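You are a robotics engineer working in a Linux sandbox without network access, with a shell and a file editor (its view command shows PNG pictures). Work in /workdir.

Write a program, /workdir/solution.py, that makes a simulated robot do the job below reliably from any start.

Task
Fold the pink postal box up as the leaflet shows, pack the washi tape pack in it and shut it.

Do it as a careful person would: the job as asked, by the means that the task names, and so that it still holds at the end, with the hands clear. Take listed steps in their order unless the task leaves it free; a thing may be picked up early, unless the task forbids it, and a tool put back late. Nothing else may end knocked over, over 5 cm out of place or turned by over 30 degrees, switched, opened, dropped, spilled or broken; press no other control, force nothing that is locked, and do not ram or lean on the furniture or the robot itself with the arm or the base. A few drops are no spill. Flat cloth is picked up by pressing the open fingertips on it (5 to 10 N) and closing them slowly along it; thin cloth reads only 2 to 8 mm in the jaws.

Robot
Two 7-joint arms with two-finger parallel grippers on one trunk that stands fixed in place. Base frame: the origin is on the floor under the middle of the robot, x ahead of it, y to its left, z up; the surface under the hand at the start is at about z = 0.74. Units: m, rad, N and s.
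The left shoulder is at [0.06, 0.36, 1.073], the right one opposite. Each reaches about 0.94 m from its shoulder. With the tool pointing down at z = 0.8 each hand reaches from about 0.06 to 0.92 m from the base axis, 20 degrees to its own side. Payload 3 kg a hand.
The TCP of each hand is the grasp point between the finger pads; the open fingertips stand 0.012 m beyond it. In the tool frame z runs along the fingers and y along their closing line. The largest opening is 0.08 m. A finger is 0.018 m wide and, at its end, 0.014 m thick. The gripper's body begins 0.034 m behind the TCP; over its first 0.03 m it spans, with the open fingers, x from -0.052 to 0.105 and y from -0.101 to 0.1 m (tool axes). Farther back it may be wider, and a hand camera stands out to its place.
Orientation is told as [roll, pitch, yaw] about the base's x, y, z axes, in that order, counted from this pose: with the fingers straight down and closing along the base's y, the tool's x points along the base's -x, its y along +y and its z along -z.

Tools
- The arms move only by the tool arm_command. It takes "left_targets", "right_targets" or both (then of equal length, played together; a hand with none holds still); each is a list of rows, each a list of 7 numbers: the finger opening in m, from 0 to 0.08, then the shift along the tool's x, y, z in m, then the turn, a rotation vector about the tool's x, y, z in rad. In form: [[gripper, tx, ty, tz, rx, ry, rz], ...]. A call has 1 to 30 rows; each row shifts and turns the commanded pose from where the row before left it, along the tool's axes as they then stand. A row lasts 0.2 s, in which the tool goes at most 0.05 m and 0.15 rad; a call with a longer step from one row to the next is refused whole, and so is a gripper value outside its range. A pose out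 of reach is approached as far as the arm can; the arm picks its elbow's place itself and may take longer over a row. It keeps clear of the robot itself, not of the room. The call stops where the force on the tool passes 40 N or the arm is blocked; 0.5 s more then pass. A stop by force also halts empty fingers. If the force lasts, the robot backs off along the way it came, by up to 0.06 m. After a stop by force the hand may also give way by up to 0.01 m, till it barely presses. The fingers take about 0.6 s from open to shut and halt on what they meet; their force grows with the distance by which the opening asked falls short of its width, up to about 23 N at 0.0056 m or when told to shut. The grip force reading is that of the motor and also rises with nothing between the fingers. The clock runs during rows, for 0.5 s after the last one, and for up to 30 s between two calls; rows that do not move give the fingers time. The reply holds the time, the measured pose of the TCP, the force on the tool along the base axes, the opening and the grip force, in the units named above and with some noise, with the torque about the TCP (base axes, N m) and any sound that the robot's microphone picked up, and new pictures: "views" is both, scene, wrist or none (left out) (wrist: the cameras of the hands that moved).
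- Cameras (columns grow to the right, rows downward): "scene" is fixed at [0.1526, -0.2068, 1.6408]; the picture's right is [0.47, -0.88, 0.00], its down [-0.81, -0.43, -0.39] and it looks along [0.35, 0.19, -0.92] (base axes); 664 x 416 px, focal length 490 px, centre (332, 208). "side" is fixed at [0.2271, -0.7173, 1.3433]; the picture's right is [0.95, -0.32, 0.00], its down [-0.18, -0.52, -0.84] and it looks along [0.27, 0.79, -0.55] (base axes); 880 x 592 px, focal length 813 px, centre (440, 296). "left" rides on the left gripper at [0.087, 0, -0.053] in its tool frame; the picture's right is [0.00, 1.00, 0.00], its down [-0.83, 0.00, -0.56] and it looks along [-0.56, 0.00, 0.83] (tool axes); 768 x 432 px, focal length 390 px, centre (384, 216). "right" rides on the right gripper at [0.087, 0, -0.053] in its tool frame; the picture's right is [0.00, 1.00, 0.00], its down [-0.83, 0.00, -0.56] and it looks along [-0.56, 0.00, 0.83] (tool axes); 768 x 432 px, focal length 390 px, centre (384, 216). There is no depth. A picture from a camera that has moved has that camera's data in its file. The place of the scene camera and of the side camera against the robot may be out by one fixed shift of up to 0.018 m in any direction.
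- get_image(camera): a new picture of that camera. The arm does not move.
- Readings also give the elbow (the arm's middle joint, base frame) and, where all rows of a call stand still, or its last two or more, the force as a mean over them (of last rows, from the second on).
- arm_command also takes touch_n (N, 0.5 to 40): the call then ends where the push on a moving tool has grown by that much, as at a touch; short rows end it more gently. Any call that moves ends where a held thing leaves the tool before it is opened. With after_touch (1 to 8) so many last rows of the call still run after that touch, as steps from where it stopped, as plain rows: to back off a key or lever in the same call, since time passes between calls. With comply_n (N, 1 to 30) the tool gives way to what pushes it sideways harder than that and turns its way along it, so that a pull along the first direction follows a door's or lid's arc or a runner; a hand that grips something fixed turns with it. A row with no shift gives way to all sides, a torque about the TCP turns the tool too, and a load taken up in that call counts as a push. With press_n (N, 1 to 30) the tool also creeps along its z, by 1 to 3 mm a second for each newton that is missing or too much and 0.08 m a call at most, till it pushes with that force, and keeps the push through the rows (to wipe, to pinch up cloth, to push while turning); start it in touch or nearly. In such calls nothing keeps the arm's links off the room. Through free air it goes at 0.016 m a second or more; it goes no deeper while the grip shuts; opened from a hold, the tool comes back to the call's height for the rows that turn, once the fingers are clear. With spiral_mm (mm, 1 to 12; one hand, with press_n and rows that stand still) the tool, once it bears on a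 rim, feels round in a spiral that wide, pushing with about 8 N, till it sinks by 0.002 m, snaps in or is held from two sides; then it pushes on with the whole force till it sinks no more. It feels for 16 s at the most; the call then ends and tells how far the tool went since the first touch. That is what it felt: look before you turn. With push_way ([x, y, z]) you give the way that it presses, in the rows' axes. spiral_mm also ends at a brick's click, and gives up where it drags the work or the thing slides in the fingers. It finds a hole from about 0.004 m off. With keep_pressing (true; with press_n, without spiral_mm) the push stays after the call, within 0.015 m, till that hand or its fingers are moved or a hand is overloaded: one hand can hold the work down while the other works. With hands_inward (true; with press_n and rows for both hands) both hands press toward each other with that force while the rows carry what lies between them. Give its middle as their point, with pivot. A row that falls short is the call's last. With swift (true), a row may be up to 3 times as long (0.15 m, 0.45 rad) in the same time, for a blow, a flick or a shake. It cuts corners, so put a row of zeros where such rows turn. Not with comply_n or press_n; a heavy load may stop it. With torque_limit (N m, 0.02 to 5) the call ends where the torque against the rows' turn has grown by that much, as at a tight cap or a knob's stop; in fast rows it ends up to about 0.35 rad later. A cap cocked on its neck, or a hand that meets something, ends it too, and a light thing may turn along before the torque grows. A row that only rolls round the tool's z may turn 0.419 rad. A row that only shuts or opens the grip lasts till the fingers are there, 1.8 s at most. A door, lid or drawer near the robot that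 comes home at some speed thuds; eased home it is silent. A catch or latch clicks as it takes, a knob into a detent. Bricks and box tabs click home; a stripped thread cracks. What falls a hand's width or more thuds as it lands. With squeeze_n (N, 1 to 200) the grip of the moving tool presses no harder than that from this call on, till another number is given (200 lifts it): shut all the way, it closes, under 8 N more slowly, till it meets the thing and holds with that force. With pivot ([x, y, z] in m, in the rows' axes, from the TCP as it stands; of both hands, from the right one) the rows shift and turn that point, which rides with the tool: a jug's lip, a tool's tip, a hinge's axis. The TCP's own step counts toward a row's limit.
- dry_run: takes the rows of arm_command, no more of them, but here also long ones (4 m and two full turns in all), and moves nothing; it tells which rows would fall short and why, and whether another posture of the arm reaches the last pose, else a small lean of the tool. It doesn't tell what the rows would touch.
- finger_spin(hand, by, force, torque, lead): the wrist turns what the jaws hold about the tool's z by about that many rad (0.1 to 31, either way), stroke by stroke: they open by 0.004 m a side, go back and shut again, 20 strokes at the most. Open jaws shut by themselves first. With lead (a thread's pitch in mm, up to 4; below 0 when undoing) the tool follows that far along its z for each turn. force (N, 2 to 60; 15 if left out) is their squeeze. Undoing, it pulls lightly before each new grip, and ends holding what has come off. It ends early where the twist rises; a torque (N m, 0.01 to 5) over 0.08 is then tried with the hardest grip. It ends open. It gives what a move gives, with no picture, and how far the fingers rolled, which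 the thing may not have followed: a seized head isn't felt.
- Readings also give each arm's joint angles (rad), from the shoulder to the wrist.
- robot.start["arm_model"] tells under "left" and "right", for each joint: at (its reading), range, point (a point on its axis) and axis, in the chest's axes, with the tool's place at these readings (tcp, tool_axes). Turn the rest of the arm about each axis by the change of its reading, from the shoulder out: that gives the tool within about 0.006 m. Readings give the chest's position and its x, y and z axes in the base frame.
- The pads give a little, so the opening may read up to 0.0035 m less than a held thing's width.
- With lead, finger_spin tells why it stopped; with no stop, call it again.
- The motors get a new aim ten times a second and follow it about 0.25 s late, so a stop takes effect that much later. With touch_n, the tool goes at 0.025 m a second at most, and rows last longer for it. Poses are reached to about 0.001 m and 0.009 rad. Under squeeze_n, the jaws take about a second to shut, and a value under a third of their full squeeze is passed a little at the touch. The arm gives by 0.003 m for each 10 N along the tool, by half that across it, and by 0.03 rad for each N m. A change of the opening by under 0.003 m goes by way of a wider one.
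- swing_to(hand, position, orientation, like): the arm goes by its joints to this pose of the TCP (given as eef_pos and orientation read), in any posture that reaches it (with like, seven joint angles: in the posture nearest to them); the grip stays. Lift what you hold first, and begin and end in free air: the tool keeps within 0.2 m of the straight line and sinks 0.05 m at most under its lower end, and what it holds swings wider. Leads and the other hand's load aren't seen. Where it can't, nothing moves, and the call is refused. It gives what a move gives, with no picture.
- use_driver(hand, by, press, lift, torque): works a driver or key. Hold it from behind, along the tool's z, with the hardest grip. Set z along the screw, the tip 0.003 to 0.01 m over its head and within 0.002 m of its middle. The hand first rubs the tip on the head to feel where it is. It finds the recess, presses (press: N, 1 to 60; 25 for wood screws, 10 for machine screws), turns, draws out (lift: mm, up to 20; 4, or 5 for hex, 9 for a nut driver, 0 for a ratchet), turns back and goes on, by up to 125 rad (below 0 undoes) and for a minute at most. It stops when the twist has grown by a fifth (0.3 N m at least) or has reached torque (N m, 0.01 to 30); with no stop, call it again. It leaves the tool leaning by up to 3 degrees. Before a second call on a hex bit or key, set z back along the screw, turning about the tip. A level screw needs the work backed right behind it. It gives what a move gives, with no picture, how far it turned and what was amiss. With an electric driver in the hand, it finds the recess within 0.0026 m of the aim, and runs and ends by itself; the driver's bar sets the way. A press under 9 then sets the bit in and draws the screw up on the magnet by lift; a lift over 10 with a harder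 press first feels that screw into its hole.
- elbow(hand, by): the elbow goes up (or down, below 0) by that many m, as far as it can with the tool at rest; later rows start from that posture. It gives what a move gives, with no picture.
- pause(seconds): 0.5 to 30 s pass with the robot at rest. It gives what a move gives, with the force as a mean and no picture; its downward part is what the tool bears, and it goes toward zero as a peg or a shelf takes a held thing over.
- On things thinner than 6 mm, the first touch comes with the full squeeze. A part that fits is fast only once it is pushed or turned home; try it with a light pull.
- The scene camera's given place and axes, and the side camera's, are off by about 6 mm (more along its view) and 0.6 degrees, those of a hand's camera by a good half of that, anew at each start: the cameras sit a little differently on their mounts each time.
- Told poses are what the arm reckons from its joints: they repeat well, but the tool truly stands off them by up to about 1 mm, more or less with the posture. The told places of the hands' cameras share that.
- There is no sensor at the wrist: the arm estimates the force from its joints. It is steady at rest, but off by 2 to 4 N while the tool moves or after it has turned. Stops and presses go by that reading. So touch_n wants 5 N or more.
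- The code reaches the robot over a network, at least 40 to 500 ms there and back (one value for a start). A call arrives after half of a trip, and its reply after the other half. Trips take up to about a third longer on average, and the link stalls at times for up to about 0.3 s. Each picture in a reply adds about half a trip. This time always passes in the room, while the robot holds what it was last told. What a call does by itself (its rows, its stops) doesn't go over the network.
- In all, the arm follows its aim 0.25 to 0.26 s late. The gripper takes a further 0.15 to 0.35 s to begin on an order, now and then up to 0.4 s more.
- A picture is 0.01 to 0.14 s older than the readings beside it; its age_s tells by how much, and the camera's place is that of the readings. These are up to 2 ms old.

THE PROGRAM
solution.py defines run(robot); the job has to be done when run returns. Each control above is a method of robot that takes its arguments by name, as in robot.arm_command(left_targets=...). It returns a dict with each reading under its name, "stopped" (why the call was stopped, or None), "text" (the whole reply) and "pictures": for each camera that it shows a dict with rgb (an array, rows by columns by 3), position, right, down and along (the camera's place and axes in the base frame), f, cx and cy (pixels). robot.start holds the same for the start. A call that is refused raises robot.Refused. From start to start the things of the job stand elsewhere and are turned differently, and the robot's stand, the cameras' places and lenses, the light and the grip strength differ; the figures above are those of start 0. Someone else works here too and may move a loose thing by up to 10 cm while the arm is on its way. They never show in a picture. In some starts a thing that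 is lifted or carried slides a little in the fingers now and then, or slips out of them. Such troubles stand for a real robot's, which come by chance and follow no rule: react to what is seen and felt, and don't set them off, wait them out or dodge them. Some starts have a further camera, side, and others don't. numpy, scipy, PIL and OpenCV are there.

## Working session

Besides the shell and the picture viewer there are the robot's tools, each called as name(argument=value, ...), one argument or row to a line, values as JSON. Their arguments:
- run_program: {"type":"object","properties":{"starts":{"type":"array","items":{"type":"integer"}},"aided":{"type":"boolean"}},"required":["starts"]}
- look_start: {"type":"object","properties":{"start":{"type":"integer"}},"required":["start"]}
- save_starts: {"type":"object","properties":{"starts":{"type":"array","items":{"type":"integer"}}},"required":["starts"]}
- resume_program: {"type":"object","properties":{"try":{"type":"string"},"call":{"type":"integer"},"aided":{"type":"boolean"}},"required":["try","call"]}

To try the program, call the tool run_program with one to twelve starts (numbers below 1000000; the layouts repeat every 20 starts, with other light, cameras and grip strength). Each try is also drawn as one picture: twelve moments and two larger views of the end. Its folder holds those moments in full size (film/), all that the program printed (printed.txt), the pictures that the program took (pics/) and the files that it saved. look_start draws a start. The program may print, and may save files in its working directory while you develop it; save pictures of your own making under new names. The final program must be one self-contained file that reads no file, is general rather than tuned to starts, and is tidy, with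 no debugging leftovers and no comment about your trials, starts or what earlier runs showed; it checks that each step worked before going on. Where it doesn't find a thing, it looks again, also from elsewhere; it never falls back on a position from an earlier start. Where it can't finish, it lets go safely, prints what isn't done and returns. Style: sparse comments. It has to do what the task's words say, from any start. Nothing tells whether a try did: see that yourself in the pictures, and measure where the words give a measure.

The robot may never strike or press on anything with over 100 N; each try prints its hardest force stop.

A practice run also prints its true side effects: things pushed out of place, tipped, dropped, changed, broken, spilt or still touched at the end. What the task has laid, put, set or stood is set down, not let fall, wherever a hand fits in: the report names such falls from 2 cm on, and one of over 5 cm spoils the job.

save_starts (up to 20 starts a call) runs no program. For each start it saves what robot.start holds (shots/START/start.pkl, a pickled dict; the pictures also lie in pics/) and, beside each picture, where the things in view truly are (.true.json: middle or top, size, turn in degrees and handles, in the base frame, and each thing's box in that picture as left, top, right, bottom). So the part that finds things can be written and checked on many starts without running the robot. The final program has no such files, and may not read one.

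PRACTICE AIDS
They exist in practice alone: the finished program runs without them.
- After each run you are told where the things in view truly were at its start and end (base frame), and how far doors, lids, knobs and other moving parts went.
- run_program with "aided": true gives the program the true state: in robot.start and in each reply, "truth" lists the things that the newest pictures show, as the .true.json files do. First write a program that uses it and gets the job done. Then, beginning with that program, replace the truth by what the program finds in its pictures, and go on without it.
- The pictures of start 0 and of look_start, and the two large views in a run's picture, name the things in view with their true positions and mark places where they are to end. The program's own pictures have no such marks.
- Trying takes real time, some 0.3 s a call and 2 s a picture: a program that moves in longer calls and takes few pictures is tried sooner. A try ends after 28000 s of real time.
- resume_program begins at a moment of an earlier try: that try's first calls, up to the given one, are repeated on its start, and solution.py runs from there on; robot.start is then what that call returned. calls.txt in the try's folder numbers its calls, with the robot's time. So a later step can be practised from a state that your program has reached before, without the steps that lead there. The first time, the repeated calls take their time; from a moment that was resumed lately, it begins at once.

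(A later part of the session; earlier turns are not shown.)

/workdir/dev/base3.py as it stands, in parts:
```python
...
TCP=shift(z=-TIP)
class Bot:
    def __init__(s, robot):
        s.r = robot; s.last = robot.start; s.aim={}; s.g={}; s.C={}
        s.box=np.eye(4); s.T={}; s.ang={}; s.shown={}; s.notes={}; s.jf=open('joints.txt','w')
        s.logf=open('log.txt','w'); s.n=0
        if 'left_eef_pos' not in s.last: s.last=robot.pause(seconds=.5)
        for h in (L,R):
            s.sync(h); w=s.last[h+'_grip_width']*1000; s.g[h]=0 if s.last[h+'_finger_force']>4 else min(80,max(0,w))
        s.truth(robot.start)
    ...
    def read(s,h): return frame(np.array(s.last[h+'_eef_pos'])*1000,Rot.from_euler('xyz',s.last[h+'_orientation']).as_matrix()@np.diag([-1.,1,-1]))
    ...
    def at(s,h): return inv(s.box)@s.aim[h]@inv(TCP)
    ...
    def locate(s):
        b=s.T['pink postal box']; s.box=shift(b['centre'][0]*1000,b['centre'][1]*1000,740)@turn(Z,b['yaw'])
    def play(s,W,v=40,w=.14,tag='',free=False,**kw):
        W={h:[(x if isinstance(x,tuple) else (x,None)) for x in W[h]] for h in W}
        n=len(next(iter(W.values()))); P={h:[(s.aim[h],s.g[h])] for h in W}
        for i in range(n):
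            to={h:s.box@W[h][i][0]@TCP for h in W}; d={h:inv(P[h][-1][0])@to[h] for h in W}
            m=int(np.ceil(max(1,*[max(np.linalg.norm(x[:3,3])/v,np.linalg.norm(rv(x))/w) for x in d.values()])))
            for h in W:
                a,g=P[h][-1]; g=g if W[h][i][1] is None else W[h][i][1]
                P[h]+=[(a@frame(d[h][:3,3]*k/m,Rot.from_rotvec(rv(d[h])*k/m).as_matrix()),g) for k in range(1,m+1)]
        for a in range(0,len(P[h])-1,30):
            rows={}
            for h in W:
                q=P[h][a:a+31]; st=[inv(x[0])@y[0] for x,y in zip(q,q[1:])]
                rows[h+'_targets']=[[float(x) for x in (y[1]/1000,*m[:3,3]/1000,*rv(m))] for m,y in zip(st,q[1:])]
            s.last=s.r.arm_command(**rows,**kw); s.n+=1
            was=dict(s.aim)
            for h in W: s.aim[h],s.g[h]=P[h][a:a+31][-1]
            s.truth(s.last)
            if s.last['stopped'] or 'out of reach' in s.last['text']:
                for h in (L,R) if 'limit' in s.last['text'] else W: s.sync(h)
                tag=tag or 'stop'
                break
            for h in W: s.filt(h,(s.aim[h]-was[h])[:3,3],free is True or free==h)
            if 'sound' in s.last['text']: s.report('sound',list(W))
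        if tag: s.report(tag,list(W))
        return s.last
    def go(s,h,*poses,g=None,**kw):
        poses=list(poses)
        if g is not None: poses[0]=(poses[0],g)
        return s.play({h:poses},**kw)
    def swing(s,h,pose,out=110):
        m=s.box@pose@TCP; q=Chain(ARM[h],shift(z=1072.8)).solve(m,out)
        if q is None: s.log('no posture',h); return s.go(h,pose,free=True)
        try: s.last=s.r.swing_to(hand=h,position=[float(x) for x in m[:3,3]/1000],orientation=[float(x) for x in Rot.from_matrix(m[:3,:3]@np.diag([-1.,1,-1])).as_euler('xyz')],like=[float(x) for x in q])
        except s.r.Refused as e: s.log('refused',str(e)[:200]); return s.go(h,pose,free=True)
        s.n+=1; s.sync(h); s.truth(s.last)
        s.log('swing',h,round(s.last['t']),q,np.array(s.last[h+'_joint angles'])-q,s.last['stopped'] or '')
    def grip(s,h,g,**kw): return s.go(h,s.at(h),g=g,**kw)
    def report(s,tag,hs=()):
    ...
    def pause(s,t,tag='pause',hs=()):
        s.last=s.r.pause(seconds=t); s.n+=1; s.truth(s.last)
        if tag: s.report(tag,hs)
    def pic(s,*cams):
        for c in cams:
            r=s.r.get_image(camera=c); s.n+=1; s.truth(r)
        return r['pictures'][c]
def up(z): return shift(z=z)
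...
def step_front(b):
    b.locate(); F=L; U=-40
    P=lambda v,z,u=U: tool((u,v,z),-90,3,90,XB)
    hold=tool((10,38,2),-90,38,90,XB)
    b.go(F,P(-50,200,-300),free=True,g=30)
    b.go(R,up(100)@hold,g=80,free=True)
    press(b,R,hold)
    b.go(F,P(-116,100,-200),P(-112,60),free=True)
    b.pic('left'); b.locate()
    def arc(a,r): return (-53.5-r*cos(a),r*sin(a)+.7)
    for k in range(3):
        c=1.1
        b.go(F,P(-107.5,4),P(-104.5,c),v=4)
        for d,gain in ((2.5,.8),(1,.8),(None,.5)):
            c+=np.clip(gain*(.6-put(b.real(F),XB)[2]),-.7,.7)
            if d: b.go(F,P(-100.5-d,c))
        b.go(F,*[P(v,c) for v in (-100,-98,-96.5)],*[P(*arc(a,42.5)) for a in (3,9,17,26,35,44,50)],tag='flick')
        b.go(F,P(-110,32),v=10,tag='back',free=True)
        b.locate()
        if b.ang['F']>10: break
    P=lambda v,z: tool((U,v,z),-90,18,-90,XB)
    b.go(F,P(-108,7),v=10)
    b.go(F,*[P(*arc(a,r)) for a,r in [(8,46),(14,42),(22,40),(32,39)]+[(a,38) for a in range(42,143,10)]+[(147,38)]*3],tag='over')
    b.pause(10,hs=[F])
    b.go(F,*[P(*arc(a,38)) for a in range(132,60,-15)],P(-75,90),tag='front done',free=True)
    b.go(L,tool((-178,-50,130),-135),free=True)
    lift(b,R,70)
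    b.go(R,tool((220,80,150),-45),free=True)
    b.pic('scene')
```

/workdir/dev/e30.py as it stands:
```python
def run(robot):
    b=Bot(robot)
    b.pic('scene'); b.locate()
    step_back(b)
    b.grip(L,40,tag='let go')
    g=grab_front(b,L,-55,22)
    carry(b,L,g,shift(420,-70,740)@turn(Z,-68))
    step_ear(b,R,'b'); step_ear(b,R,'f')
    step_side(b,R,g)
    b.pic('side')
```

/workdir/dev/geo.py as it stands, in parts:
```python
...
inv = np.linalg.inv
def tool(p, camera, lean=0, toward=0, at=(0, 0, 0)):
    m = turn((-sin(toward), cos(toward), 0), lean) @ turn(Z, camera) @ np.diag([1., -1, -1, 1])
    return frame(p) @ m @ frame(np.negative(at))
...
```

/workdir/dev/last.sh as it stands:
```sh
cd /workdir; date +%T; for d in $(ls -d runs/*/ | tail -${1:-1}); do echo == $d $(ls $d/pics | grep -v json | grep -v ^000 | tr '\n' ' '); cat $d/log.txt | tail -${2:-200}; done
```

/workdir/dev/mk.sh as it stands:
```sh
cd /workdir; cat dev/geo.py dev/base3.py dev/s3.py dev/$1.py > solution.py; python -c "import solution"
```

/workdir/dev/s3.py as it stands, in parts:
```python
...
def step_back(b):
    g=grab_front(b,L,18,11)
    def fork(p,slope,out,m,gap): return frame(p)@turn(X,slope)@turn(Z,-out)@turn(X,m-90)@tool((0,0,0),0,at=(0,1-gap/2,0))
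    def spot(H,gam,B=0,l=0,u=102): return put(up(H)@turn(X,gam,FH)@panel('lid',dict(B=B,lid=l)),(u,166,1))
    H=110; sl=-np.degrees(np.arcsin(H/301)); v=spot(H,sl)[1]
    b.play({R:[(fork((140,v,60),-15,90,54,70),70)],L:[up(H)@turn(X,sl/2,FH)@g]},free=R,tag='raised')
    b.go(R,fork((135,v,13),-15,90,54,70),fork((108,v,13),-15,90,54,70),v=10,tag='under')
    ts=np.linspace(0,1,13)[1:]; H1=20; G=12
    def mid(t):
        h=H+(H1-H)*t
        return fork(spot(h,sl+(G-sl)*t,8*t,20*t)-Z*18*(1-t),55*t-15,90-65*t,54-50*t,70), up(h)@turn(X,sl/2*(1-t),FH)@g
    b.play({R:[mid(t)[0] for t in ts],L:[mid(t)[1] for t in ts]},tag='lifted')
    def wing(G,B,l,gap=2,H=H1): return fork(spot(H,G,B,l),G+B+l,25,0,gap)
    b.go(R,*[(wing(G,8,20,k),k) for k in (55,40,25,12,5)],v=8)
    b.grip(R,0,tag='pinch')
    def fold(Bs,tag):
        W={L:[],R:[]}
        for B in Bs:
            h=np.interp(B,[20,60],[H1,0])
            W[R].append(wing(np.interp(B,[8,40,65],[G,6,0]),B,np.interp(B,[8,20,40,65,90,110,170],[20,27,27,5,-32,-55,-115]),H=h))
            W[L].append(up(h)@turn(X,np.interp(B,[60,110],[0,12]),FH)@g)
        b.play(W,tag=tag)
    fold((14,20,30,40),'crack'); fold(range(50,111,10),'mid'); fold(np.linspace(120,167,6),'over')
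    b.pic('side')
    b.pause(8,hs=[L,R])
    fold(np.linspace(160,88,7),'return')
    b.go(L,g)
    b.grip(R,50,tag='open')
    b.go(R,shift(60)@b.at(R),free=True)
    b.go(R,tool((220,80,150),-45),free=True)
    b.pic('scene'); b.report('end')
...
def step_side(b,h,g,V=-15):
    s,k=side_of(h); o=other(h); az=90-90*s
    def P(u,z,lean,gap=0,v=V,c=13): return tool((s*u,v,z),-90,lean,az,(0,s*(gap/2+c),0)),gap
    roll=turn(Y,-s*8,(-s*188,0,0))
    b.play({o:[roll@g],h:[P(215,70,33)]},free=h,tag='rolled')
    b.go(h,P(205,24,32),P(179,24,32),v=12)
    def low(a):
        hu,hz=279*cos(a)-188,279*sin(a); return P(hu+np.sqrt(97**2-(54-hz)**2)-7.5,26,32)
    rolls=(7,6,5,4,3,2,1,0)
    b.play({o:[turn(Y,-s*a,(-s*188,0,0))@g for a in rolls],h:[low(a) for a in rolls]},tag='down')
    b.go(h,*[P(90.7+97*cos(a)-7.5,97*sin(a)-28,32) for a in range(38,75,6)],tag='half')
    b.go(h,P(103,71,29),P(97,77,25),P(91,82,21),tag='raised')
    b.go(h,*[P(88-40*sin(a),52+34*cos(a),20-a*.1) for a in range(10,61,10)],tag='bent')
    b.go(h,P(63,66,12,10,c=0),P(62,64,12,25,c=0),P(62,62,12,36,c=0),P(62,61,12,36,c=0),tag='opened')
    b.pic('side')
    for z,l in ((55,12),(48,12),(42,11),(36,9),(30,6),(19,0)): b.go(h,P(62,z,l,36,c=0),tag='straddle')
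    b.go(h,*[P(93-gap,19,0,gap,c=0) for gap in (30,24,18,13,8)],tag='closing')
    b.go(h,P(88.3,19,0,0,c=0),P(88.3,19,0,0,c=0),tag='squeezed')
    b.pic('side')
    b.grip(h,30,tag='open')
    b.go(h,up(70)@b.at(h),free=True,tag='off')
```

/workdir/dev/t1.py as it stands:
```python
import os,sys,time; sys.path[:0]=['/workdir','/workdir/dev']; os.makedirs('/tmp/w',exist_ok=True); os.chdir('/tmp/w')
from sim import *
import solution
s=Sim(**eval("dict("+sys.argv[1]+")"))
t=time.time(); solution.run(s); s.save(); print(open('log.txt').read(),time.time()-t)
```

```bash
cd /workdir; python - <<'EOF'
s=open('dev/s3.py').read()
s=s.replace("def fold(Bs,tag):","def fold(Bs,tag,most=99):")
s=s.replace("np.interp(B,[8,20,40,65,90,110,170],[20,27,27,5,-32,-55,-115])","min(most,np.interp(B,[8,20,40,65,90,110,160],[20,27,27,5,-32,-55,-117]))")
s=s.replace("np.linspace(120,167,6)","np.linspace(120,158,6)").replace("fold(np.linspace(160,88,7),'return')","fold(np.linspace(150,90,7),'return',-55)")
open('dev/s3.py','w').write(s)
EOF
sh dev/mk.sh e30; python dev/t1.py "box=(359,-101,-94),ang=dict(F=(86,81),lfe=-5,rfe=-5)" | sed -n 9,13p | cut -c1-260
```

```text
[13:20] over l[18 -59 27] e[-0.2 0.1 -0.8] F[-1 1 -4] g1.7 r[103 56 66] e[0.6 -0.5 2.8] F[3 -2 13] g1.7 |box[-2 -0 1] 0/0 B=147 lbe=-6 rbe=-6 lid=-104 {Rf:rw=19}
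[15:28] pause l[18 -59 27] e[-0.1 0.1 -0.8] F[-1 1 -4] g1.7 r[103 55 66] e[0.6 -0.5 2.8] F[3 -2 12] g1.7 |box[-2 -0 1] 0/0 {Rf:rw=17}
[16:30] return l[18 -57 28] e[0.1 0.1 -0 ] F[0 1 -0] g1.7 r[102 106 86] e[-0.1 -0.1 -0.1] F[-0 -1 -0] g1.5 |box[-1 -0 4] -0/1 F=84 B=82 lbe=-1 rbe=-1 lid=-48 {Rf:rw=16}
[18:32] open r[102 106 86] e[0 0 -0] F[0 0 -0] g50.0 |box[-1 0 2] -0/1 F=89 lid=-58 {Rf:rw=11}
[21:35] end |box[-1 0 2] -0/1 {Rf:rw=0}
```

resume_program(
  try="022_start16",
  call=22,
  aided=true,
)

```text
start 16: the program ran to its end; ended at 143 s after 60 calls; force stops 6, the hardest at 49 N; side effects: none; picture: runs/030_start16/film.png
truly, at the start (base frame, m): pink postal box middle [0.359, -0.101, 0.741], turned -94.0 degrees; washi tape pack middle [0.578, 0.098, 0.75], turned 55.0 degrees; pink postal box inside top [0.363, -0.101, 0.742], turned -94.0 degrees; pink postal box right back ear middle [0.427, -0.218, 0.741], turned to 0.0 degrees (shut 90.0, open 0.0); pink postal box right lid wing middle [0.507, -0.212, 0.741], turned to 0.0 degrees (shut 90.0, open 0.0); leaflet middle [0.784, -0.115, 0.873], turned -90.0 degrees; pink postal box right inner wall middle [0.347, -0.267, 0.741], turned to 0.0 degrees (shut 90.0, open 0.0); pink postal box right wall top middle [0.349, -0.242, 0.741], turned to 0.0 degrees (shut 90.0, open 0.0); letter peg middle [0.475, -0.5, 0.767], turned -90.0 degrees; pink postal box left lid wing middle [0.522, -0.013, 0.741], turned to 0.0 degrees (shut 90.0, open 0.0); pink postal box right outer wall middle [0.351, -0.215, 0.741], turned to 0.0 degrees (shut 90.0, open 0.0); letter peg middle [0.42, -0.5, 0.767], turned -90.0 degrees; letter peg middle [0.53, -0.5, 0.767], turned -90.0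 degrees; letter rack middle [0.475, -0.5, 0.75], turned -90.0 degrees; pink postal box lid middle [0.513, -0.112, 0.741], turned to -0.0 degrees (shut 90.0, open 0.0); pink postal box back wall middle [0.437, -0.106, 0.741], turned to -0.0 degrees (shut 90.0, open 0.0)
truly, at the end (base frame, m): pink postal box middle [0.368, -0.024, 0.741], turned -85.0 degrees; washi tape pack middle [0.604, 0.139, 0.75], turned 57.0 degrees; pink postal box inside top [0.372, -0.023, 0.742], turned -85.0 degrees; pink postal box front wall middle [0.314, -0.029, 0.765], turned to 86.5 degrees (shut 90.0, open 0.0); pink postal box right back ear middle [0.454, -0.128, 0.741], turned to 0.0 degrees (shut 90.0, open 0.0); pink postal box back wall middle [0.446, -0.016, 0.741], turned to 0.0 degrees (shut 90.0, open 0.0); pink postal box right front ear middle [0.322, -0.14, 0.763], turned to -5.7 degrees (shut 90.0, open 0.0); pink postal box right wall top middle [0.382, -0.164, 0.741], turned to -0.0 degrees (shut 90.0, open 0.0); pink postal box right outer wall middle [0.379, -0.138, 0.741], turned to 0.1 degrees (shut 90.0, open 0.0); pink postal box right inner wall middle [0.384, -0.19, 0.741], turned to 0.0 degrees (shut 90.0, open 0.0); pink postal box left front ear middle [0.301, 0.082, 0.763], turned to -5.7 degrees (shut 90.0, open 0.0); pink postal box left outer wall middle [0.358, 0.091, 0.741], turned to -0.0 degrees (shut 90.0, open 0.0); pink postal box right lid wing middle [0.533, -0.109, 0.741], turned to 0.0 degrees (shut 90.0, open 0.0); pink postal box left wall top middle [0.355, 0.117, 0.741], turned to 0.9 degrees (shut 90.0, open 0.0); pink postal box left back ear middle [0.434, 0.094, 0.741], turned to 0.6 degrees (shut 90.0, open 0.0); pink postal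 box lid middle [0.522, -0.009, 0.741], turned to -0.0 degrees (shut 90.0, open 0.0)
truly, parts that move: pink postal box right back ear turns from 90 (shut) to 0 (open) degrees: 0 at the start, -0.1 to 0 on the way, 0 at the end; pink postal box right lid wing turns from 90 (shut) to 0 (open) degrees: 0 at the start, -0.1 to 0 on the way, 0 at the end; pink postal box right inner wall turns from 90 (shut) to 0 (open) degrees: 0 at the start, 0 to 0 on the way, 0 at the end; pink postal box right wall top turns from 90 (shut) to 0 (open) degrees: 0 at the start, 0 to 0 on the way, -0 at the end; pink postal box left lid wing turns from 90 (shut) to 0 (open) degrees: 0 at the start, 0 to 0 on the way, -0 at the end; pink postal box right outer wall turns from 90 (shut) to 0 (open) degrees: 0 at the start, 0 to 0.2 on the way, 0.1 at the end; pink postal box lid turns from 90 (shut) to 0 (open) degrees: -0 at the start, -0.7 to 0.2 on the way, -0 at the end; pink postal box back wall turns from 90 (shut) to 0 (open) degrees: -0 at the start, -1.3 to 0.4 on the way, 0 at the end
```

```bash
cd /workdir; sh dev/last.sh | cut -c1-270
```

```text
01:21:45
== runs/030_start16/ 032_scene.png 049_side.png 058_scene.png 072_side.png 079_side.png 091_side.png 102_side.png 105_side.png
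  resync left [2.7 5.5 1.4] [-47.8  -8.2  26.6]
swing left 54 [ 0.2  0.5  0.8  2.4 -0.6  0.4 -0.2] [-0.   0.  -0.   0.   0.  -0.1  0. ] 
[4:55] stop l[17 -51 71] e[0 0 0] F[-1 -1 -1] g40.5 |box[0 0 1] 0/0 F=86 lfe=-5 rfe=-5 !!left hand out of reach, approached as far as the arm can: row 2 (row 2: the arm would meet the other arm; short by 0.007 m and 0.0 !!stopped in row 2 (left hand): the force on the t
[5:56] grab l[15 -51 71] e[-1.4 -0.4 -0.2] F[-1 -1 -1] g0.0 |box[0 0 1] 0/0
[6:58] raised r[114 155 80] e[0.5 -0.3 0.1] F[1 -2 -1] g70.0 l[17 -48 137] e[-0.9 0.4 -1 ] F[-1 -2 -2] g0.0 |box[0 0 1] 0/0
[7:61] under r[81 156 32] e[0.7 -0.2 0.1] F[-0 -2 -2] g70.0 |box[0 0 1] 0/0
[8:64] lifted r[101 123 126] e[-0.1 0.7 0.5] F[1 1 -3] g70.0 l[17 -54 50] e[-0.9 -0.9 2.1] F[0 -2 5] g0.0 |box[0 0 1] 0/0
[10:67] pinch r[101 145 103] e[-0.5 0.3 0.6] F[1 -1 -3] g0.0 |box[0 0 1] 0/0
[11:69] crack l[17 -53 48] e[-0.5 0.1 9.7] F[-4 -4 26] g0.0 r[102 105 119] e[-0.3 0.2 0.9] F[-0 1 -2] g0.0 |box[0 0 1] 0/0
[12:70] mid l[18 -51 47] e[0 0 0] F[2 -1 -2] g4.3 r[103 103 113] e[0 0 0] F[0 3 -3] g0.0 |box[0 -3 1] 0/0 F=88 !!stopped in row 3 (left hand): the force on the tool passed its limit at 46 N (the readings are from after the stop); the commanded
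[13:72] over l[20 -58 46] e[0 0 0] F[0 -3 -1] g0.0 r[103 77 98] e[0 0 0] F[2 0 -4] g0.0 |box[2 2 1] 0/0 F=76 !!stopped in row 4 (left hand): the force on the tool passed its limit at 49 N (the readings are from after the stop); the commanded
[15:80] pause l[19 -58 46] e[-1.4 0 0.1] F[-1 -2 -1] g0.0 r[102 77 99] e[-1.4 -0 0.6] F[1 1 -2] g0.0 |box[1 1 1] 0/0
[16:82] return l[19 -60 45] e[0 0 0] F[-0 -3 4] g0.0 r[100 59 76] e[0 0 0] F[0 -0 -1] g0.0 |box[1 -1 1] 1/0 !!stopped in row 4 (left hand): the force on the tool passed its limit at 40 N (the readings are from after the stop); the commanded
[17:83] stop l[20 -54 46] e[0 0 0] F[0 -2 0] g0.0 |box[1 -2 1] 1/0 F=85 !!stopped in row 2 (left hand): the force on the tool passed its limit at 44 N (the readings are from after the stop); the commanded
[18:84] open r[101 59 75] e[-0.1 -0.3 0 ] F[1 -0 -2] g50.3 |box[1 -2 1] 1/0
[21:88] end |box[1 -5 1] 0/0 F=88
[22:89] let go l[20 -55 47] e[0.7 -0.2 1.1] F[-1 -2 1] g39.9 |box[ 2 -23 1] 1/0 F=86
swing left 91 [-0.1  0.4  0.9  2.7 -0.7 -0.  -0.3] [-0.  0. -0. -0. -0.  0.  0.] 
[25:93] stop l[-53 -54 38] e[0 0 0] F[1 -3 5] g40.1 |box[-70 -35 18] -1/26 F=120 !!stopped in row 2 (left hand): the force on the tool passed its limit at 40 N (the readings are from after the stop); the commanded
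[26:94] grab l[-53 -54 39] e[-0.3 0.4 0.4] F[-1 -4 5] g0.0 |box[-68 -26 6] -5/7 F=125
swing right 99 [-0.6  0.6  0.8  2.1  0.   0.8 -0.2] [ 0. -0. -0. -0.  0.  0. -0.] 
[30:102] rbe r[112 26 15] e[0.5 0 -0 ] F[1 -1 -1] g0.0 |box[-64 -39 1] -17/0 F=146 lfe=-12 rfe=-12
[31:104] rbe r[67 27 17] e[0.6 1.1 -0.2] F[0 -1 -3] g0.0 |box[-64 -39 1] -17/0
[34:109] off r[149 41 78] e[0.5 -0.2 -0 ] F[0 -1 -2] g0.0 |box[-64 -39 1] -17/0
[36:113] rfe r[111 -26 16] e[-0.6 0 0.4] F[-0 0 -1] g0.0 |box[-65 -40 1] -17/0
[37:115] rfe r[66 -26 17] e[0.3 -0.1 0 ] F[-0 -1 -2] g0.0 |box[-65 -40 1] -17/0
[40:120] off r[148 -37 78] e[0.3 0 -0.3] F[-0 -0 -2] g0.0 |box[-64 -39 1] -17/0
[41:122] rolled l[-60 -53 46] e[-0.2 0.8 -0.1] F[0 -0 -0] g0.0 r[226 -16 62] e[0.4 -0.5 -0.5] F[-1 -0 -2] g0.0 |box[-62 -31 1] -17/0 F=89 lfe=-6 rfe=-6
[43:126] down l[-55 -53 28] e[-0.3 0.5 -0.3] F[0 -2 1] g0.0 r[175 -15 19] e[-0.2 0.3 -0 ] F[0 -2 -1] g0.0 |box[-62 -31 1] -17/0 F=86
[44:128] half r[121 -16 58] e[-0.3 -0.6 0 ] F[1 -0 -2] g0.0 |box[-62 -31 1] -17/0
[45:129] raised r[103 -15 77] e[0.1 -0.1 -0 ] F[-1 -0 -1] g0.0 |box[-62 -31 1] -17/0
[46:131] bent r[66 -15 66] e[0.5 -0.3 0.1] F[-0 -1 -1] g0.0 |box[-62 -31 1] -17/0
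[47:133] opened r[80 -15 57] e[-0 -0.2 0.2] F[0 0 -1] g36.0 |box[-62 -31 1] -17/0
[49:134] straddle r[79 -15 51] e[-0.7 -0.2 -0.2] F[0 -1 -1] g36.0 |box[-62 -31 1] -17/0
[50:134] straddle r[80 -15 44] e[-0.1 -0.1 -0.1] F[-0 1 -1] g36.0 |box[-62 -31 1] -17/0
[51:135] straddle r[79 -15 39] e[-0.5 0.1 0.7] F[-1 -1 -0] g36.0 |box[-62 -31 1] -17/0
[52:136] straddle r[80 -15 34] e[-0.3 0.3 0.5] F[1 -0 0] g36.0 |box[-62 -31 1] -17/0
[53:137] straddle r[80 -15 28] e[-0.1 0.1 -0.2] F[-1 1 -1] g36.0 |box[-62 -31 1] -17/0
[54:138] straddle r[79 -15 19] e[-0.5 0.1 -0.2] F[-0 0 -0] g36.0 |box[-62 -31 1] -17/0
[55:139] closing r[89 -15 19] e[-0.4 -0.3 -0.1] F[1 1 0] g8.0 |box[-62 -31 1] -17/0
[56:141] squeezed r[89 -15 19] e[0.3 -0.3 -0.1] F[0 1 0] g0.0 |box[-62 -31 1] -17/0
[58:142] open r[88 -15 19] e[-0.2 -0.1 -0.1] F[-0 -0 0] g29.9 |box[-62 -31 1] -17/0
[59:143] off r[88 -15 89] e[0.1 -0.1 0.1] F[0 1 0] g29.9 |box[-62 -31 1] -17/0
```

```bash
cd /workdir; python - <<'EOF'
s=open('dev/base3.py').read()
s=s.replace("""                tag=tag or 'stop'
                break""","""                s.report('STOP '+tag,list(W))
                if 'touch_n' in kw and 'limit' not in s.last['text']: return s.last
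                s.pic('side','scene'); raise Stop(s.last['text'])""")
s=s.replace("class Bot:","class Stop(Exception): pass\nclass Bot:")
s+='''
def park(b,h):
    s=-1 if h==R else 1
    b.swing(h,inv(b.box)@tool((430,s*400,960),s*135))
def run(robot):
    b=Bot(robot)
    try: job(b)
    except Stop: pass
'''
open('dev/base3.py','w').write(s)
s=open('dev/e30.py').read()
s=s.replace("def run(robot):\n    b=Bot(robot)\n","def job(b):\n    park(b,R)\n")
open('dev/e30.py','w').write(s)
s=open('dev/s3.py').read()
s=s.replace("    b.go(R,tool((220,80,150),-45),free=True)\n","    b.go(R,up(60)@b.at(R)); park(b,R)\n")
open('dev/s3.py','w').write(s)
EOF
sh dev/mk.sh e30; python dev/t1.py "box=(359,-101,-94),ang=dict(F=(86,81),lfe=-5,rfe=-5)" | tail -3 | cut -c1-260
```

```text
[60:81] open r[88 -15 19] e[0 -0 0] F[0 0 0] g30.0 |box[-1 -0 1] -0/0 rI=109 {}
[61:81] off r[88 -15 89] e[0 -0 -0] F[0 0 0] g30.0 |box[-1 -0 1] -0/0 {}
 12.585476160049438
```

resume_program(
  try="022_start16",
  call=22,
  aided=true,
)

```text
start 16: the program ran to its end; ended at 156 s after 62 calls; force stops 0; side effects: post box front is still touched; picture: runs/031_start16/film.png
truly, at the start (base frame, m): pink postal box middle [0.359, -0.101, 0.741], turned -94.0 degrees; washi tape pack middle [0.578, 0.098, 0.75], turned 55.0 degrees; pink postal box inside top [0.363, -0.101, 0.742], turned -94.0 degrees; pink postal box right back ear middle [0.427, -0.218, 0.741], turned to 0.0 degrees (shut 90.0, open 0.0); pink postal box right lid wing middle [0.507, -0.212, 0.741], turned to 0.0 degrees (shut 90.0, open 0.0); leaflet middle [0.784, -0.115, 0.873], turned -90.0 degrees; pink postal box right inner wall middle [0.347, -0.267, 0.741], turned to 0.0 degrees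 (shut 90.0, open 0.0); pink postal box right wall top middle [0.349, -0.242, 0.741], turned to 0.0 degrees (shut 90.0, open 0.0); letter peg middle [0.475, -0.5, 0.767], turned -90.0 degrees; pink postal box left lid wing middle [0.522, -0.013, 0.741], turned to 0.0 degrees (shut 90.0, open 0.0); pink postal box right outer wall middle [0.351, -0.215, 0.741], turned to 0.0 degrees (shut 90.0, open 0.0); letter peg middle [0.42, -0.5, 0.767], turned -90.0 degrees; letter peg middle [0.53, -0.5, 0.767], turned -90.0 degrees; letter rack middle [0.475, -0.5, 0.75], turned -90.0 degrees; pink postal box lid middle [0.513, -0.112, 0.741], turned to -0.0 degrees (shut 90.0, open 0.0); pink postal box back wall middle [0.437, -0.106, 0.741], turned to -0.0 degrees (shut 90.0, open 0.0)
truly, at the end (base frame, m): pink postal box middle [0.42, -0.07, 0.741], turned -68.0 degrees; washi tape pack middle [0.578, 0.098, 0.75], turned 55.0 degrees; pink postal box inside top [0.424, -0.068, 0.742], turned -68.0 degrees; pink postal box right inner wall middle [0.458, -0.164, 0.796], turned to 68.5 degrees (shut 90.0, open 0.0); pink postal box left front ear middle [0.327, 0.013, 0.764], turned to -5.2 degrees (shut 90.0, open 0.0); pink postal box front wall middle [0.37, -0.09, 0.765], turned to 89.6 degrees (shut 90.0, open 0.0); pink postal box right wall top middle [0.465, -0.183, 0.781], turned to 28.6 degrees (shut 90.0, open 0.0); pink postal box right front ear middle [0.425, -0.164, 0.764], turned to 87.1 degrees (shut 90.0, open 0.0); pink postal box right outer wall middle [0.46, -0.168, 0.76], turned to 50.9 degrees (shut 90.0, open 0.0); pink postal box left outer wall middle [0.377, 0.037, 0.742], turned to 0.9 degrees (shut 90.0, open 0.0); pink postal box right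 back ear middle [0.487, -0.14, 0.768], turned to 84.9 degrees (shut 90.0, open 0.0); pink postal box left wall top middle [0.367, 0.061, 0.742], turned to 1.3 degrees (shut 90.0, open 0.0); pink postal box left back ear middle [0.433, 0.056, 0.763], turned to -0.8 degrees (shut 90.0, open 0.0); pink postal box left inner wall middle [0.358, 0.085, 0.744], turned to 1.3 degrees (shut 90.0, open 0.0); pink postal box back wall middle [0.475, -0.048, 0.764], turned to 76.7 degrees (shut 90.0, open 0.0); pink postal box right lid wing middle [0.564, -0.12, 0.809], turned to 0.0 degrees (shut 90.0, open 0.0)
truly, parts that move: pink postal box right back ear turns from 90 (shut) to 0 (open) degrees: 0 at the start, -10.7 to 149.1 on the way, 84.9 at the end; pink postal box right lid wing turns from 90 (shut) to 0 (open) degrees: 0 at the start, -4.9 to 1.6 on the way, 0 at the end; pink postal box right inner wall turns from 90 (shut) to 0 (open) degrees: 0 at the start, 0 to 130.7 on the way, 68.5 at the end; pink postal box right wall top turns from 90 (shut) to 0 (open) degrees: 0 at the start, 0 to 60.5 on the way, 28.6 at the end; pink postal box left lid wing turns from 90 (shut) to 0 (open) degrees: 0 at the start, 0 to 0 on the way, -0 at the end; pink postal box right outer wall turns from 90 (shut) to 0 (open) degrees: 0 at the start, 0 to 90.6 on the way, 50.9 at the end; pink postal box lid turns from 90 (shut) to 0 (open) degrees: -0 at the start, -103.7 to 42.9 on the way, -52.8 at the end; pink postal box back wall turns from 90 (shut) to 0 (open) degrees: -0 at the start, -0 to 145.7 on the way, 76.7 at the end
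```

```bash
cd /workdir; sh dev/last.sh | cut -c1-290
```

```text
01:24:35
== runs/031_start16/ 033_scene.png 051_side.png 061_scene.png 074_side.png 082_side.png 094_side.png 104_side.png 107_side.png
swing right 52 [ 0.6 -0.5 -0.8  2.7 -0.5  0.8 -0.5] [-0.  0.  0. -0.  0. -0. -0.] 
swing left 56 [ 0.2  0.5  0.8  2.4 -0.6  0.4 -0.2] [ 0. -0. -0. -0.  0.  0. -0.] 
[6:59] grab l[18 -54 28] e[0.1 0 -0.1] F[-0 0 -0] g1.9 |box[0 0 1] 0/0 F=90 lfe=-5 rfe=-5
[7:61] raised r[112 157 80] e[-0 0.2 0 ] F[1 -1 -0] g70.0 l[17 -48 138] e[-0.8 0.4 0.5] F[0 -2 -2] g1.9 |box[0 -3 92] 0/22 F=78
[8:63] under r[80 157 32] e[-0.8 0.6 -0.4] F[2 -1 -2] g70.0 |box[0 -3 92] 0/22
[9:66] lifted r[101 122 125] e[0.1 0.2 -0.5] F[0 -1 -3] g70.0 l[18 -53 48] e[0.2 0.4 -0.1] F[1 -2 2] g1.9 |box[1 -3 41] 0/22 F=111 B=2 rw=2
[11:74] pinch r[102 144 101] e[-0.4 -0.6 -0.9] F[-1 -3 -3] g5.4 |box[1 -1 40] 0/19 F=108 B=4 lid=6 rw=-5
[12:77] crack l[17 -54 38] e[-0.6 -0.1 -0.2] F[1 -4 -2] g1.9 r[102 106 119] e[-0.3 0.7 0.2] F[1 4 -2] g1.5 |box[0 -3 26] -1/17 B=13 lid=43 rw=-1
[13:79] mid l[18 -60 27] e[-0.2 -0.7 -0.3] F[-0 -5 -3] g1.9 r[102 76 99] e[0 1.7 0.2] F[2 5 -1] g1.7 |box[1 -1 3] -1/2 F=81 B=94 lid=-38
[14:80] over l[18 -59 27] e[0.1 -0.2 -0.5] F[1 -3 -3] g1.9 r[101 56 66] e[-0.5 0.4 2.4] F[2 -1 7] g1.9 |box[0 0 1] 0/0 F=78 B=143 lbe=-3 rbe=-3 lid=-101
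[16:89] pause l[18 -59 27] e[-0.1 0.1 -0.5] F[1 -1 -2] g1.9 r[101 56 65] e[-0.5 -0.3 1.3] F[2 -1 4] g1.7 |box[0 0 1] 0/0 B=146 lbe=-11 rbe=-11 lid=-104
[17:92] return l[18 -57 28] e[0.4 -0.1 -0.3] F[1 -2 1] g1.9 r[102 106 86] e[-0.1 -0.3 -0.1] F[1 -1 -4] g1.5 |box[0 0 4] 0/3 F=85 B=78 rbe=-1 lid=-46
[19:94] open r[102 106 85] e[-0 -0.2 -0.6] F[1 -1 -3] g50.3 |box[0 0 1] 0/0 F=90 lbe=-1 lid=-51
swing right 99 [ 0.6 -0.5 -0.8  2.7 -0.5  0.8 -0.5] [-0.  0.  0.  0.  0. -0. -0.] 
[23:99] end |box[1 0 1] 0/0
[24:100] let go l[18 -53 28] e[0.3 0.3 0 ] F[1 -3 -1] g39.8 |box[1 0 1] 0/0 F=86
swing left 103 [-0.1  0.4  0.9  2.6 -0.5  0.  -0.5] [-0.  0.  0. -0. -0.  0.  0.] 
[28:105] grab l[-56 -54 28] e[-0.2 -0.1 -0 ] F[-0 -1 -1] g1.9 |box[-1 -0 1] 0/0 F=90 B=75
swing right 113 [-0.6  0.6  0.8  2.1  0.   0.8 -0.2] [ 0. -0. -0. -0.  0.  0. -0.] 
[32:115] rbe r[111 26 15] e[0.1 -0.1 -1 ] F[-0 -0 -1] g0.0 |box[-0 -1 1] 0/0 B=87 rbe=75
[33:117] rbe r[66 27 16] e[-0.4 0.9 -0.6] F[-1 -1 -1] g0.0 |box[-1 0 2] 0/0 B=76 rbe=149 lid=-53
[36:123] off r[148 41 77] e[-0.1 0.1 -0.4] F[-1 -1 -2] g0.0 |box[0 0 2] 0/0 rbe=85
[38:126] rfe r[110 -26 16] e[-0.8 0.2 0.7] F[-0 -1 -1] g0.0 |box[-1 0 2] 0/0 B=75 rfe=76
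[39:128] rfe r[66 -26 18] e[0.3 0.1 0.7] F[1 0 -1] g0.0 |box[0 0 2] 0/0 rfe=152
[42:134] off r[148 -37 79] e[-0.2 -0.3 0.3] F[-1 0 -2] g0.0 |box[0 0 2] 0/0 rfe=87
[43:135] rolled l[-60 -54 46] e[-0 -0.2 -0.1] F[-1 -1 -1] g1.9 r[226 -15 62] e[-0.2 -0.4 -0.4] F[-0 -2 -1] g0.0 |box[-2 -0 23] 0/9 F=85 lO=2 lT=3 lI=3
[45:139] down l[-55 -53 28] e[0.3 0.4 -0 ] F[-3 -1 -0] g1.9 r[176 -15 20] e[0.8 -0.2 0.9] F[2 -1 -1] g0.0 |box[0 0 1] 0/0 F=90 lT=1 rO=19 rT=15 rI=14
[46:141] half r[122 -15 59] e[0.9 -0.3 0.6] F[1 -2 -0] g0.0 |box[0 0 1] 0/0 rO=70 rT=10 rI=4
[47:143] raised r[104 -15 78] e[0.5 -0 0.2] F[-0 0 -1] g0.0 |box[0 0 1] 0/0 rfe=89 rbe=88 rO=86
[48:144] bent r[66 -15 66] e[0.3 0.3 0.6] F[2 -0 0] g0.0 |box[0 0 1] 0/0 rbe=97 rO=90 rT=51 rI=13
[49:146] opened r[79 -15 58] e[-0.3 0.3 0.7] F[-1 -1 1] g36.0 |box[0 0 1] 0/0 rbe=90 rO=86 rT=60 rI=18
[51:147] straddle r[79 -15 52] e[-0.2 0.3 0.8] F[0 -0 2] g36.2 |box[0 0 1] 0/0 rbe=88 rT=58 rI=31
[52:148] straddle r[80 -15 45] e[0.4 0.1 0.7] F[-1 -1 1] g36.2 |box[0 0 1] 0/0 rT=51 rI=52
[53:148] straddle r[80 -15 40] e[0.3 0.2 1.1] F[-0 1 1] g36.0 |box[0 0 1] 0/0 rbe=90 rO=88 rT=44 rI=70
[54:149] straddle r[79 -14 35] e[-0.3 0.6 1.8] F[0 0 2] g36.0 |box[0 0 1] 0/0 rT=39 rI=84
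[55:150] straddle r[80 -15 29] e[0.3 0.4 1.4] F[-3 0 5] g36.4 |box[0 0 1] 0/0 rT=34 rI=97
[56:151] straddle r[78 -14 22] e[-2.2 1 2.8] F[-4 0 6] g36.6 |box[1 -0 1] 0/0 rT=32 rI=106
[57:153] closing r[88 -15 21] e[-0.8 0.3 1.8] F[-2 1 3] g8.8 |box[1 -0 1] 0/0 rO=91 rT=42 rI=131
[58:154] squeezed r[89 -15 20] e[0.4 0.1 1.4] F[-1 -0 2] g6.6 |box[1 -0 1] 0/0 rT=50 rI=127
[60:155] open r[86 -15 21] e[-1.9 0.5 2.4] F[-6 -0 7] g30.4 |box[1 -0 1] 0/0 B=77 rT=42 rI=110
[61:156] off r[88 -16 89] e[0.1 -0.6 -0.2] F[0 -0 -1] g29.6 |box[0 0 1] 0/0 rfe=87 rbe=85 rO=51 rT=29 rI=68
```

```bash
cd /workdir; sed -n '56,108p' runs/031_start16/calls.txt | cut -c1-50 | paste - - - ; cat > dev/e32.py <<'EOF'
def job(b):
    b.pic('scene'); b.locate(); b.report('s',[R])
    b.g[L]=0
    b.grip(R,0,squeeze_n=7,tag='sq')
    for k in range(4):
        b.go(R,up(-1.5)@b.at(R),tag='dn'); b.pic('side'); b.report('')
    b.grip(R,20,tag='open')
    b.go(R,up(70)@b.at(R),free=True,tag='off')
    b.pic('side'); b.report('')
EOF
sed -i 's/r=s.r.get_image(camera=c); s.n+=1; s.truth(r)/r=s.r.get_image(camera=c); s.n+=1; s.truth(r)/' dev/base3.py; sh dev/mk.sh e32
```

```text
56 116.8 s get_image	57 120.4 s pause	58 122.7 s arm_command
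59 124.0 s arm_command	60 126.3 s arm_command	61 128.1 s arm_command
62 128.2 s get_image	63 131.8 s pause	64 134.0 s arm_command
65 135.2 s arm_command	66 137.2 s arm_command	67 139.4 s arm_command
68 141.4 s arm_command	69 142.7 s arm_command	70 144.5 s arm_command
71 145.9 s arm_command	72 146.0 s get_image	73 146.9 s arm_command
74 147.7 s arm_command	75 148.5 s arm_command	76 149.3 s arm_command
77 150.2 s arm_command	78 151.0 s arm_command	79 152.6 s arm_command
80 153.6 s arm_command	81 153.7 s get_image	82 155.0 s arm_command
83 155.9 s arm_command	84 156.1 s get_image	
```

resume_program(
  try="031_start16",
  call=80,
  aided=true,
)

```text
start 16: the program ran to its end; ended at 162 s after 13 calls; force stops 0; side effects: post box front is still touched; picture: runs/032_start16/film.png
truly, at the start (base frame, m): pink postal box middle [0.359, -0.101, 0.741], turned -94.0 degrees; washi tape pack middle [0.578, 0.098, 0.75], turned 55.0 degrees; pink postal box inside top [0.363, -0.101, 0.742], turned -94.0 degrees; pink postal box right back ear middle [0.427, -0.218, 0.741], turned to 0.0 degrees (shut 90.0, open 0.0); pink postal box right lid wing middle [0.507, -0.212, 0.741], turned to 0.0 degrees (shut 90.0, open 0.0); leaflet middle [0.784, -0.115, 0.873], turned -90.0 degrees; pink postal box right inner wall middle [0.347, -0.267, 0.741], turned to 0.0 degrees (shut 90.0, open 0.0); pink postal box right wall top middle [0.349, -0.242, 0.741], turned to 0.0 degrees (shut 90.0, open 0.0); letter peg middle [0.475, -0.5, 0.767], turned -90.0 degrees; pink postal box left lid wing middle [0.522, -0.013, 0.741], turned to 0.0 degrees (shut 90.0, open 0.0); pink postal box right outer wall middle [0.351, -0.215, 0.741], turned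 to 0.0 degrees (shut 90.0, open 0.0); letter peg middle [0.42, -0.5, 0.767], turned -90.0 degrees; letter peg middle [0.53, -0.5, 0.767], turned -90.0 degrees; letter rack middle [0.475, -0.5, 0.75], turned -90.0 degrees; pink postal box lid middle [0.513, -0.112, 0.741], turned to -0.0 degrees (shut 90.0, open 0.0); pink postal box back wall middle [0.437, -0.106, 0.741], turned to -0.0 degrees (shut 90.0, open 0.0)
truly, at the end (base frame, m): pink postal box middle [0.42, -0.07, 0.741], turned -68.0 degrees; washi tape pack middle [0.578, 0.098, 0.75], turned 55.0 degrees; pink postal box inside top [0.423, -0.068, 0.742], turned -68.0 degrees; pink postal box right inner wall middle [0.457, -0.164, 0.796], turned to 69.8 degrees (shut 90.0, open 0.0); pink postal box left front ear middle [0.326, 0.013, 0.763], turned to -5.2 degrees (shut 90.0, open 0.0); pink postal box front wall middle [0.37, -0.09, 0.765], turned to 90.0 degrees (shut 90.0, open 0.0); pink postal box right wall top middle [0.465, -0.182, 0.782], turned to 28.3 degrees (shut 90.0, open 0.0); pink postal box right front ear middle [0.425, -0.164, 0.764], turned to 87.3 degrees (shut 90.0, open 0.0); pink postal box right outer wall middle [0.459, -0.168, 0.761], turned to 51.3 degrees (shut 90.0, open 0.0); pink postal box right back ear middle [0.487, -0.14, 0.769], turned to 84.5 degrees (shut 90.0, open 0.0); pink postal box left outer wall middle [0.377, 0.037, 0.741], turned to 0.8 degrees (shut 90.0, open 0.0); pink postal box left wall top middle [0.367, 0.061, 0.742], turned to 1.3 degrees (shut 90.0, open 0.0); pink postal box left back ear middle [0.433, 0.056, 0.763], turned to -0.9 degrees (shut 90.0, open 0.0); pink postal box left inner wall middle [0.357, 0.085, 0.743], turned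 to 1.3 degrees (shut 90.0, open 0.0); pink postal box back wall middle [0.474, -0.048, 0.765], turned to 77.1 degrees (shut 90.0, open 0.0); pink postal box right lid wing middle [0.563, -0.12, 0.81], turned to 1.3 degrees (shut 90.0, open 0.0)
truly, parts that move: pink postal box right back ear turns from 90 (shut) to 0 (open) degrees: 0 at the start, -10.7 to 147.9 on the way, 84.5 at the end; pink postal box right lid wing turns from 90 (shut) to 0 (open) degrees: 0 at the start, -4.9 to 1.6 on the way, 1.3 at the end; pink postal box right inner wall turns from 90 (shut) to 0 (open) degrees: 0 at the start, 0 to 130.5 on the way, 69.8 at the end; pink postal box right wall top turns from 90 (shut) to 0 (open) degrees: 0 at the start, 0 to 58 on the way, 28.3 at the end; pink postal box left lid wing turns from 90 (shut) to 0 (open) degrees: 0 at the start, 0 to 0 on the way, -0 at the end; pink postal box right outer wall turns from 90 (shut) to 0 (open) degrees: 0 at the start, 0 to 90.6 on the way, 51.3 at the end; pink postal box lid turns from 90 (shut) to 0 (open) degrees: -0 at the start, -103.7 to 42.9 on the way, -52.9 at the end; pink postal box back wall turns from 90 (shut) to 0 (open) degrees: -0 at the start, -0 to 145.7 on the way, 77.1 at the end
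```

```bash
cd /workdir; sh dev/last.sh | cut -c1-290
```

```text
01:27:08
== runs/032_start16/ 105_scene.png 108_side.png 110_side.png 112_side.png 114_side.png 118_side.png
[1:154] s r[88 -14 20] e[0 0 0] F[-1 -0 2] g6.0 |box[0 0 1] 0/0 F=90 B=75 lfe=-5 rfe=90 rbe=90 rO=90 rT=50 rI=128
[2:155] sq r[87 -14 20] e[-1.2 -0.1 0.2] F[-2 0 3] g9.7 |box[0 0 1] 0/0 rI=122
[3:156] dn r[87 -14 20] e[-1.1 -0.1 1.7] F[-2 -0 6] g9.7 |box[0 0 1] 0/0 B=77
[4:156] |box[0 0 1] 0/0
[5:157] dn r[87 -14 20] e[-0.9 -0.1 3 ] F[-2 -1 8] g9.4 |box[0 0 1] 0/0 rT=52
[6:157] |box[0 0 1] 0/0
[7:158] dn r[88 -14 18] e[-0.5 -0 2.6] F[-2 1 9] g8.8 |box[0 0 1] 0/0 B=79 rT=54
[8:158] |box[0 0 1] 0/0
[9:159] dn r[87 -13 16] e[-0.8 0.5 2.3] F[-0 1 9] g8.7 |box[0 0 1] 0/0 rT=56 rI=119
[10:159] |box[0 0 1] 0/0
[11:161] open r[87 -13 16] e[-1.3 0.4 2.4] F[-1 0 1] g20.6 |box[-1 0 1] 0/0 B=80 rT=53 rI=112
[12:162] off r[89 -14 83] e[0.4 -0.2 -0.6] F[1 0 -1] g20.4 |box[-1 1 1] 0/0 B=77 rfe=87 rbe=85 rO=52 rT=28 rI=70
[13:162] |box[-1 1 1] 0/0
```

```bash
cd /workdir; python - <<'EOF'
s=open('dev/s3.py').read()
s=s.replace("b.pause(8,hs=[L,R])","b.pause(30,hs=[R])")
s=s.replace("H1=20; G=12","H1=20; G=18").replace("8*t,20*t)-Z*18*(1-t),55*t-15","4*t,6*t)-Z*18*(1-t),43*t-15")
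s=s.replace("wing(G,8,20,k)","wing(G,4,6,k)")
s=s.replace("np.interp(B,[8,40,65],[G,6,0])","np.interp(B,[4,10,40,65],[G,17,7,0])").replace("[8,20,40,65,90,110,160],[20,27,27,5,-32,-55,-117]","[4,10,20,40,65,90,110,160],[6,22,28,28,8,-28,-55,-117]")
s=s.replace("fold((14,20,30,40),'crack')","fold((7,10,20,30,40,50),'crack')").replace("range(50,111,10)","range(60,111,10)")
s=s.replace("    for z,l in ((55,12),(48,12),(42,11),(36,9),(30,6),(19,0)): b.go(h,P(62,z,l,36,c=0),tag='straddle')","    for z,l in ((48,12),(36,9),(19,0)): b.go(h,P(62,z,l,36,c=0),v=6,tag='straddle')")
s=s.replace("""    b.pic('side')
    b.grip(h,30,tag='open')""","""    for k in range(3): b.go(h,up(-2)@b.at(h),tag='dn')
    b.grip(h,20,tag='open')""")
open('dev/s3.py','w').write(s)
EOF
sh dev/mk.sh e30; python dev/t1.py "box=(359,-101,-94),ang=dict(F=(86,81),lfe=-5,rfe=-5)" | sed -n 6,9p | cut -c1-260
```

```text
[9:14] lifted r[101 132 131] e[0 0.1 -0.1] F[0 0 -0] g70.0 l[18 -54 48] e[-0 -0.1 -0.1] F[-0 -0 -0] g1.7 |box[0 -3 37] 0/18 F=108 B=4 lid=3 {Rf:rw=2}
[11:17] pinch r[102 149 104] e[0 -0.1 -0.1] F[1 0 -0] g1.7 |box[1 -2 36] -0/17 B=6 lid=5 rw=-3 {Rf:rw=15}
[12:19] crack l[18 -54 33] e[-0.1 -0.4 -0.2] F[-0 -1 -1] g1.7 r[102 99 115] e[0.1 0.4 0.1] F[0 1 0] g1.6 |box[-0 -1 11] -0/5 F=95 B=46 lid=23 rw=-0 {Rf:rw=24}
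[13:20] mid l[18 -60 27] e[-0.2 -0.8 -0.2] F[-2 -4 -1] g1.7 r[102 75 99] e[0.2 0.8 0.2] F[2 3 1] g1.3 |box[-1 -1 2] -0/0 F=78 B=105 lid=-50 {Rf:rw=27}
```

resume_program(
  try="022_start16",
  call=22,
  aided=true,
)

```text
start 16: the program ran to its end; ended at 134 s after 34 calls; force stops 1, the hardest at 44 N; side effects: post box front is still touched; picture: runs/033_start16/film.png
truly, at the start (base frame, m): pink postal box middle [0.359, -0.101, 0.741], turned -94.0 degrees; washi tape pack middle [0.578, 0.098, 0.75], turned 55.0 degrees; pink postal box inside top [0.363, -0.101, 0.742], turned -94.0 degrees; pink postal box right back ear middle [0.427, -0.218, 0.741], turned to 0.0 degrees (shut 90.0, open 0.0); pink postal box right lid wing middle [0.507, -0.212, 0.741], turned to 0.0 degrees (shut 90.0, open 0.0); leaflet middle [0.784, -0.115, 0.873], turned -90.0 degrees; pink postal box right inner wall middle [0.347, -0.267, 0.741], turned to 0.0 degrees (shut 90.0, open 0.0); pink postal box right wall top middle [0.349, -0.242, 0.741], turned to 0.0 degrees (shut 90.0, open 0.0); letter peg middle [0.475, -0.5, 0.767], turned -90.0 degrees; pink postal box left lid wing middle [0.522, -0.013, 0.741], turned to 0.0 degrees (shut 90.0, open 0.0); pink postal box right outer wall middle [0.351, -0.215, 0.741], turned to 0.0 degrees (shut 90.0, open 0.0); letter peg middle [0.42, -0.5, 0.767], turned -90.0 degrees; letter peg middle [0.53, -0.5, 0.767], turned -90.0 degrees; letter rack middle [0.475, -0.5, 0.75], turned -90.0 degrees; pink postal box lid middle [0.513, -0.112, 0.741], turned to -0.0 degrees (shut 90.0, open 0.0); pink postal box back wall middle [0.437, -0.106, 0.741], turned to -0.0 degrees (shut 90.0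, open 0.0)
truly, at the end (base frame, m): pink postal box middle [0.42, -0.07, 0.741], turned -68.0 degrees; washi tape pack middle [0.578, 0.098, 0.75], turned 55.0 degrees; pink postal box inside top [0.424, -0.069, 0.742], turned -68.0 degrees; pink postal box right back ear middle [0.52, -0.15, 0.761], turned to -10.6 degrees (shut 90.0, open 0.0); pink postal box left front ear middle [0.327, 0.013, 0.764], turned to -5.3 degrees (shut 90.0, open 0.0); pink postal box right lid wing middle [0.568, -0.119, 0.801], turned to 0.2 degrees (shut 90.0, open 0.0); pink postal box front wall middle [0.371, -0.09, 0.765], turned to 89.8 degrees (shut 90.0, open 0.0); pink postal box left outer wall middle [0.378, 0.037, 0.741], turned to 0.4 degrees (shut 90.0, open 0.0); pink postal box right wall top middle [0.473, -0.201, 0.742], turned to -0.0 degrees (shut 90.0, open 0.0); pink postal box right outer wall middle [0.463, -0.177, 0.741], turned to 0.7 degrees (shut 90.0, open 0.0); pink postal box right inner wall middle [0.482, -0.225, 0.742], turned to -0.0 degrees (shut 90.0, open 0.0); pink postal box left wall top middle [0.368, 0.061, 0.742], turned to 0.4 degrees (shut 90.0, open 0.0); pink postal box left inner wall middle [0.358, 0.085, 0.742], turned to 0.2 degrees (shut 90.0, open 0.0); pink postal box back wall middle [0.476, -0.048, 0.764], turned to 74.7 degrees (shut 90.0, open 0.0); pink postal box left back ear middle [0.439, 0.057, 0.761], turned to -13.9 degrees (shut 90.0, open 0.0); pink postal box lid middle [0.529, -0.027, 0.801], turned to -59.6 degrees (shut 90.0, open 0.0)
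truly, parts that move: pink postal box right back ear turns from 90 (shut) to 0 (open) degrees: 0 at the start, -29.3 to 0 on the way, -10.6 at the end; pink postal box right lid wing turns from 90 (shut) to 0 (open) degrees: 0 at the start, -1 to 1.6 on the way, 0.2 at the end; pink postal box right inner wall turns from 90 (shut) to 0 (open) degrees: 0 at the start, 0 to 0 on the way, -0 at the end; pink postal box right wall top turns from 90 (shut) to 0 (open) degrees: 0 at the start, 0 to 0 on the way, -0 at the end; pink postal box left lid wing turns from 90 (shut) to 0 (open) degrees: 0 at the start, 0 to 0 on the way, 0 at the end; pink postal box right outer wall turns from 90 (shut) to 0 (open) degrees: 0 at the start, 0 to 0.7 on the way, 0.7 at the end; pink postal box lid turns from 90 (shut) to 0 (open) degrees: -0 at the start, -110.4 to 42.3 on the way, -59.6 at the end; pink postal box back wall turns from 90 (shut) to 0 (open) degrees: -0 at the start, -0 to 152.9 on the way, 74.7 at the end
```

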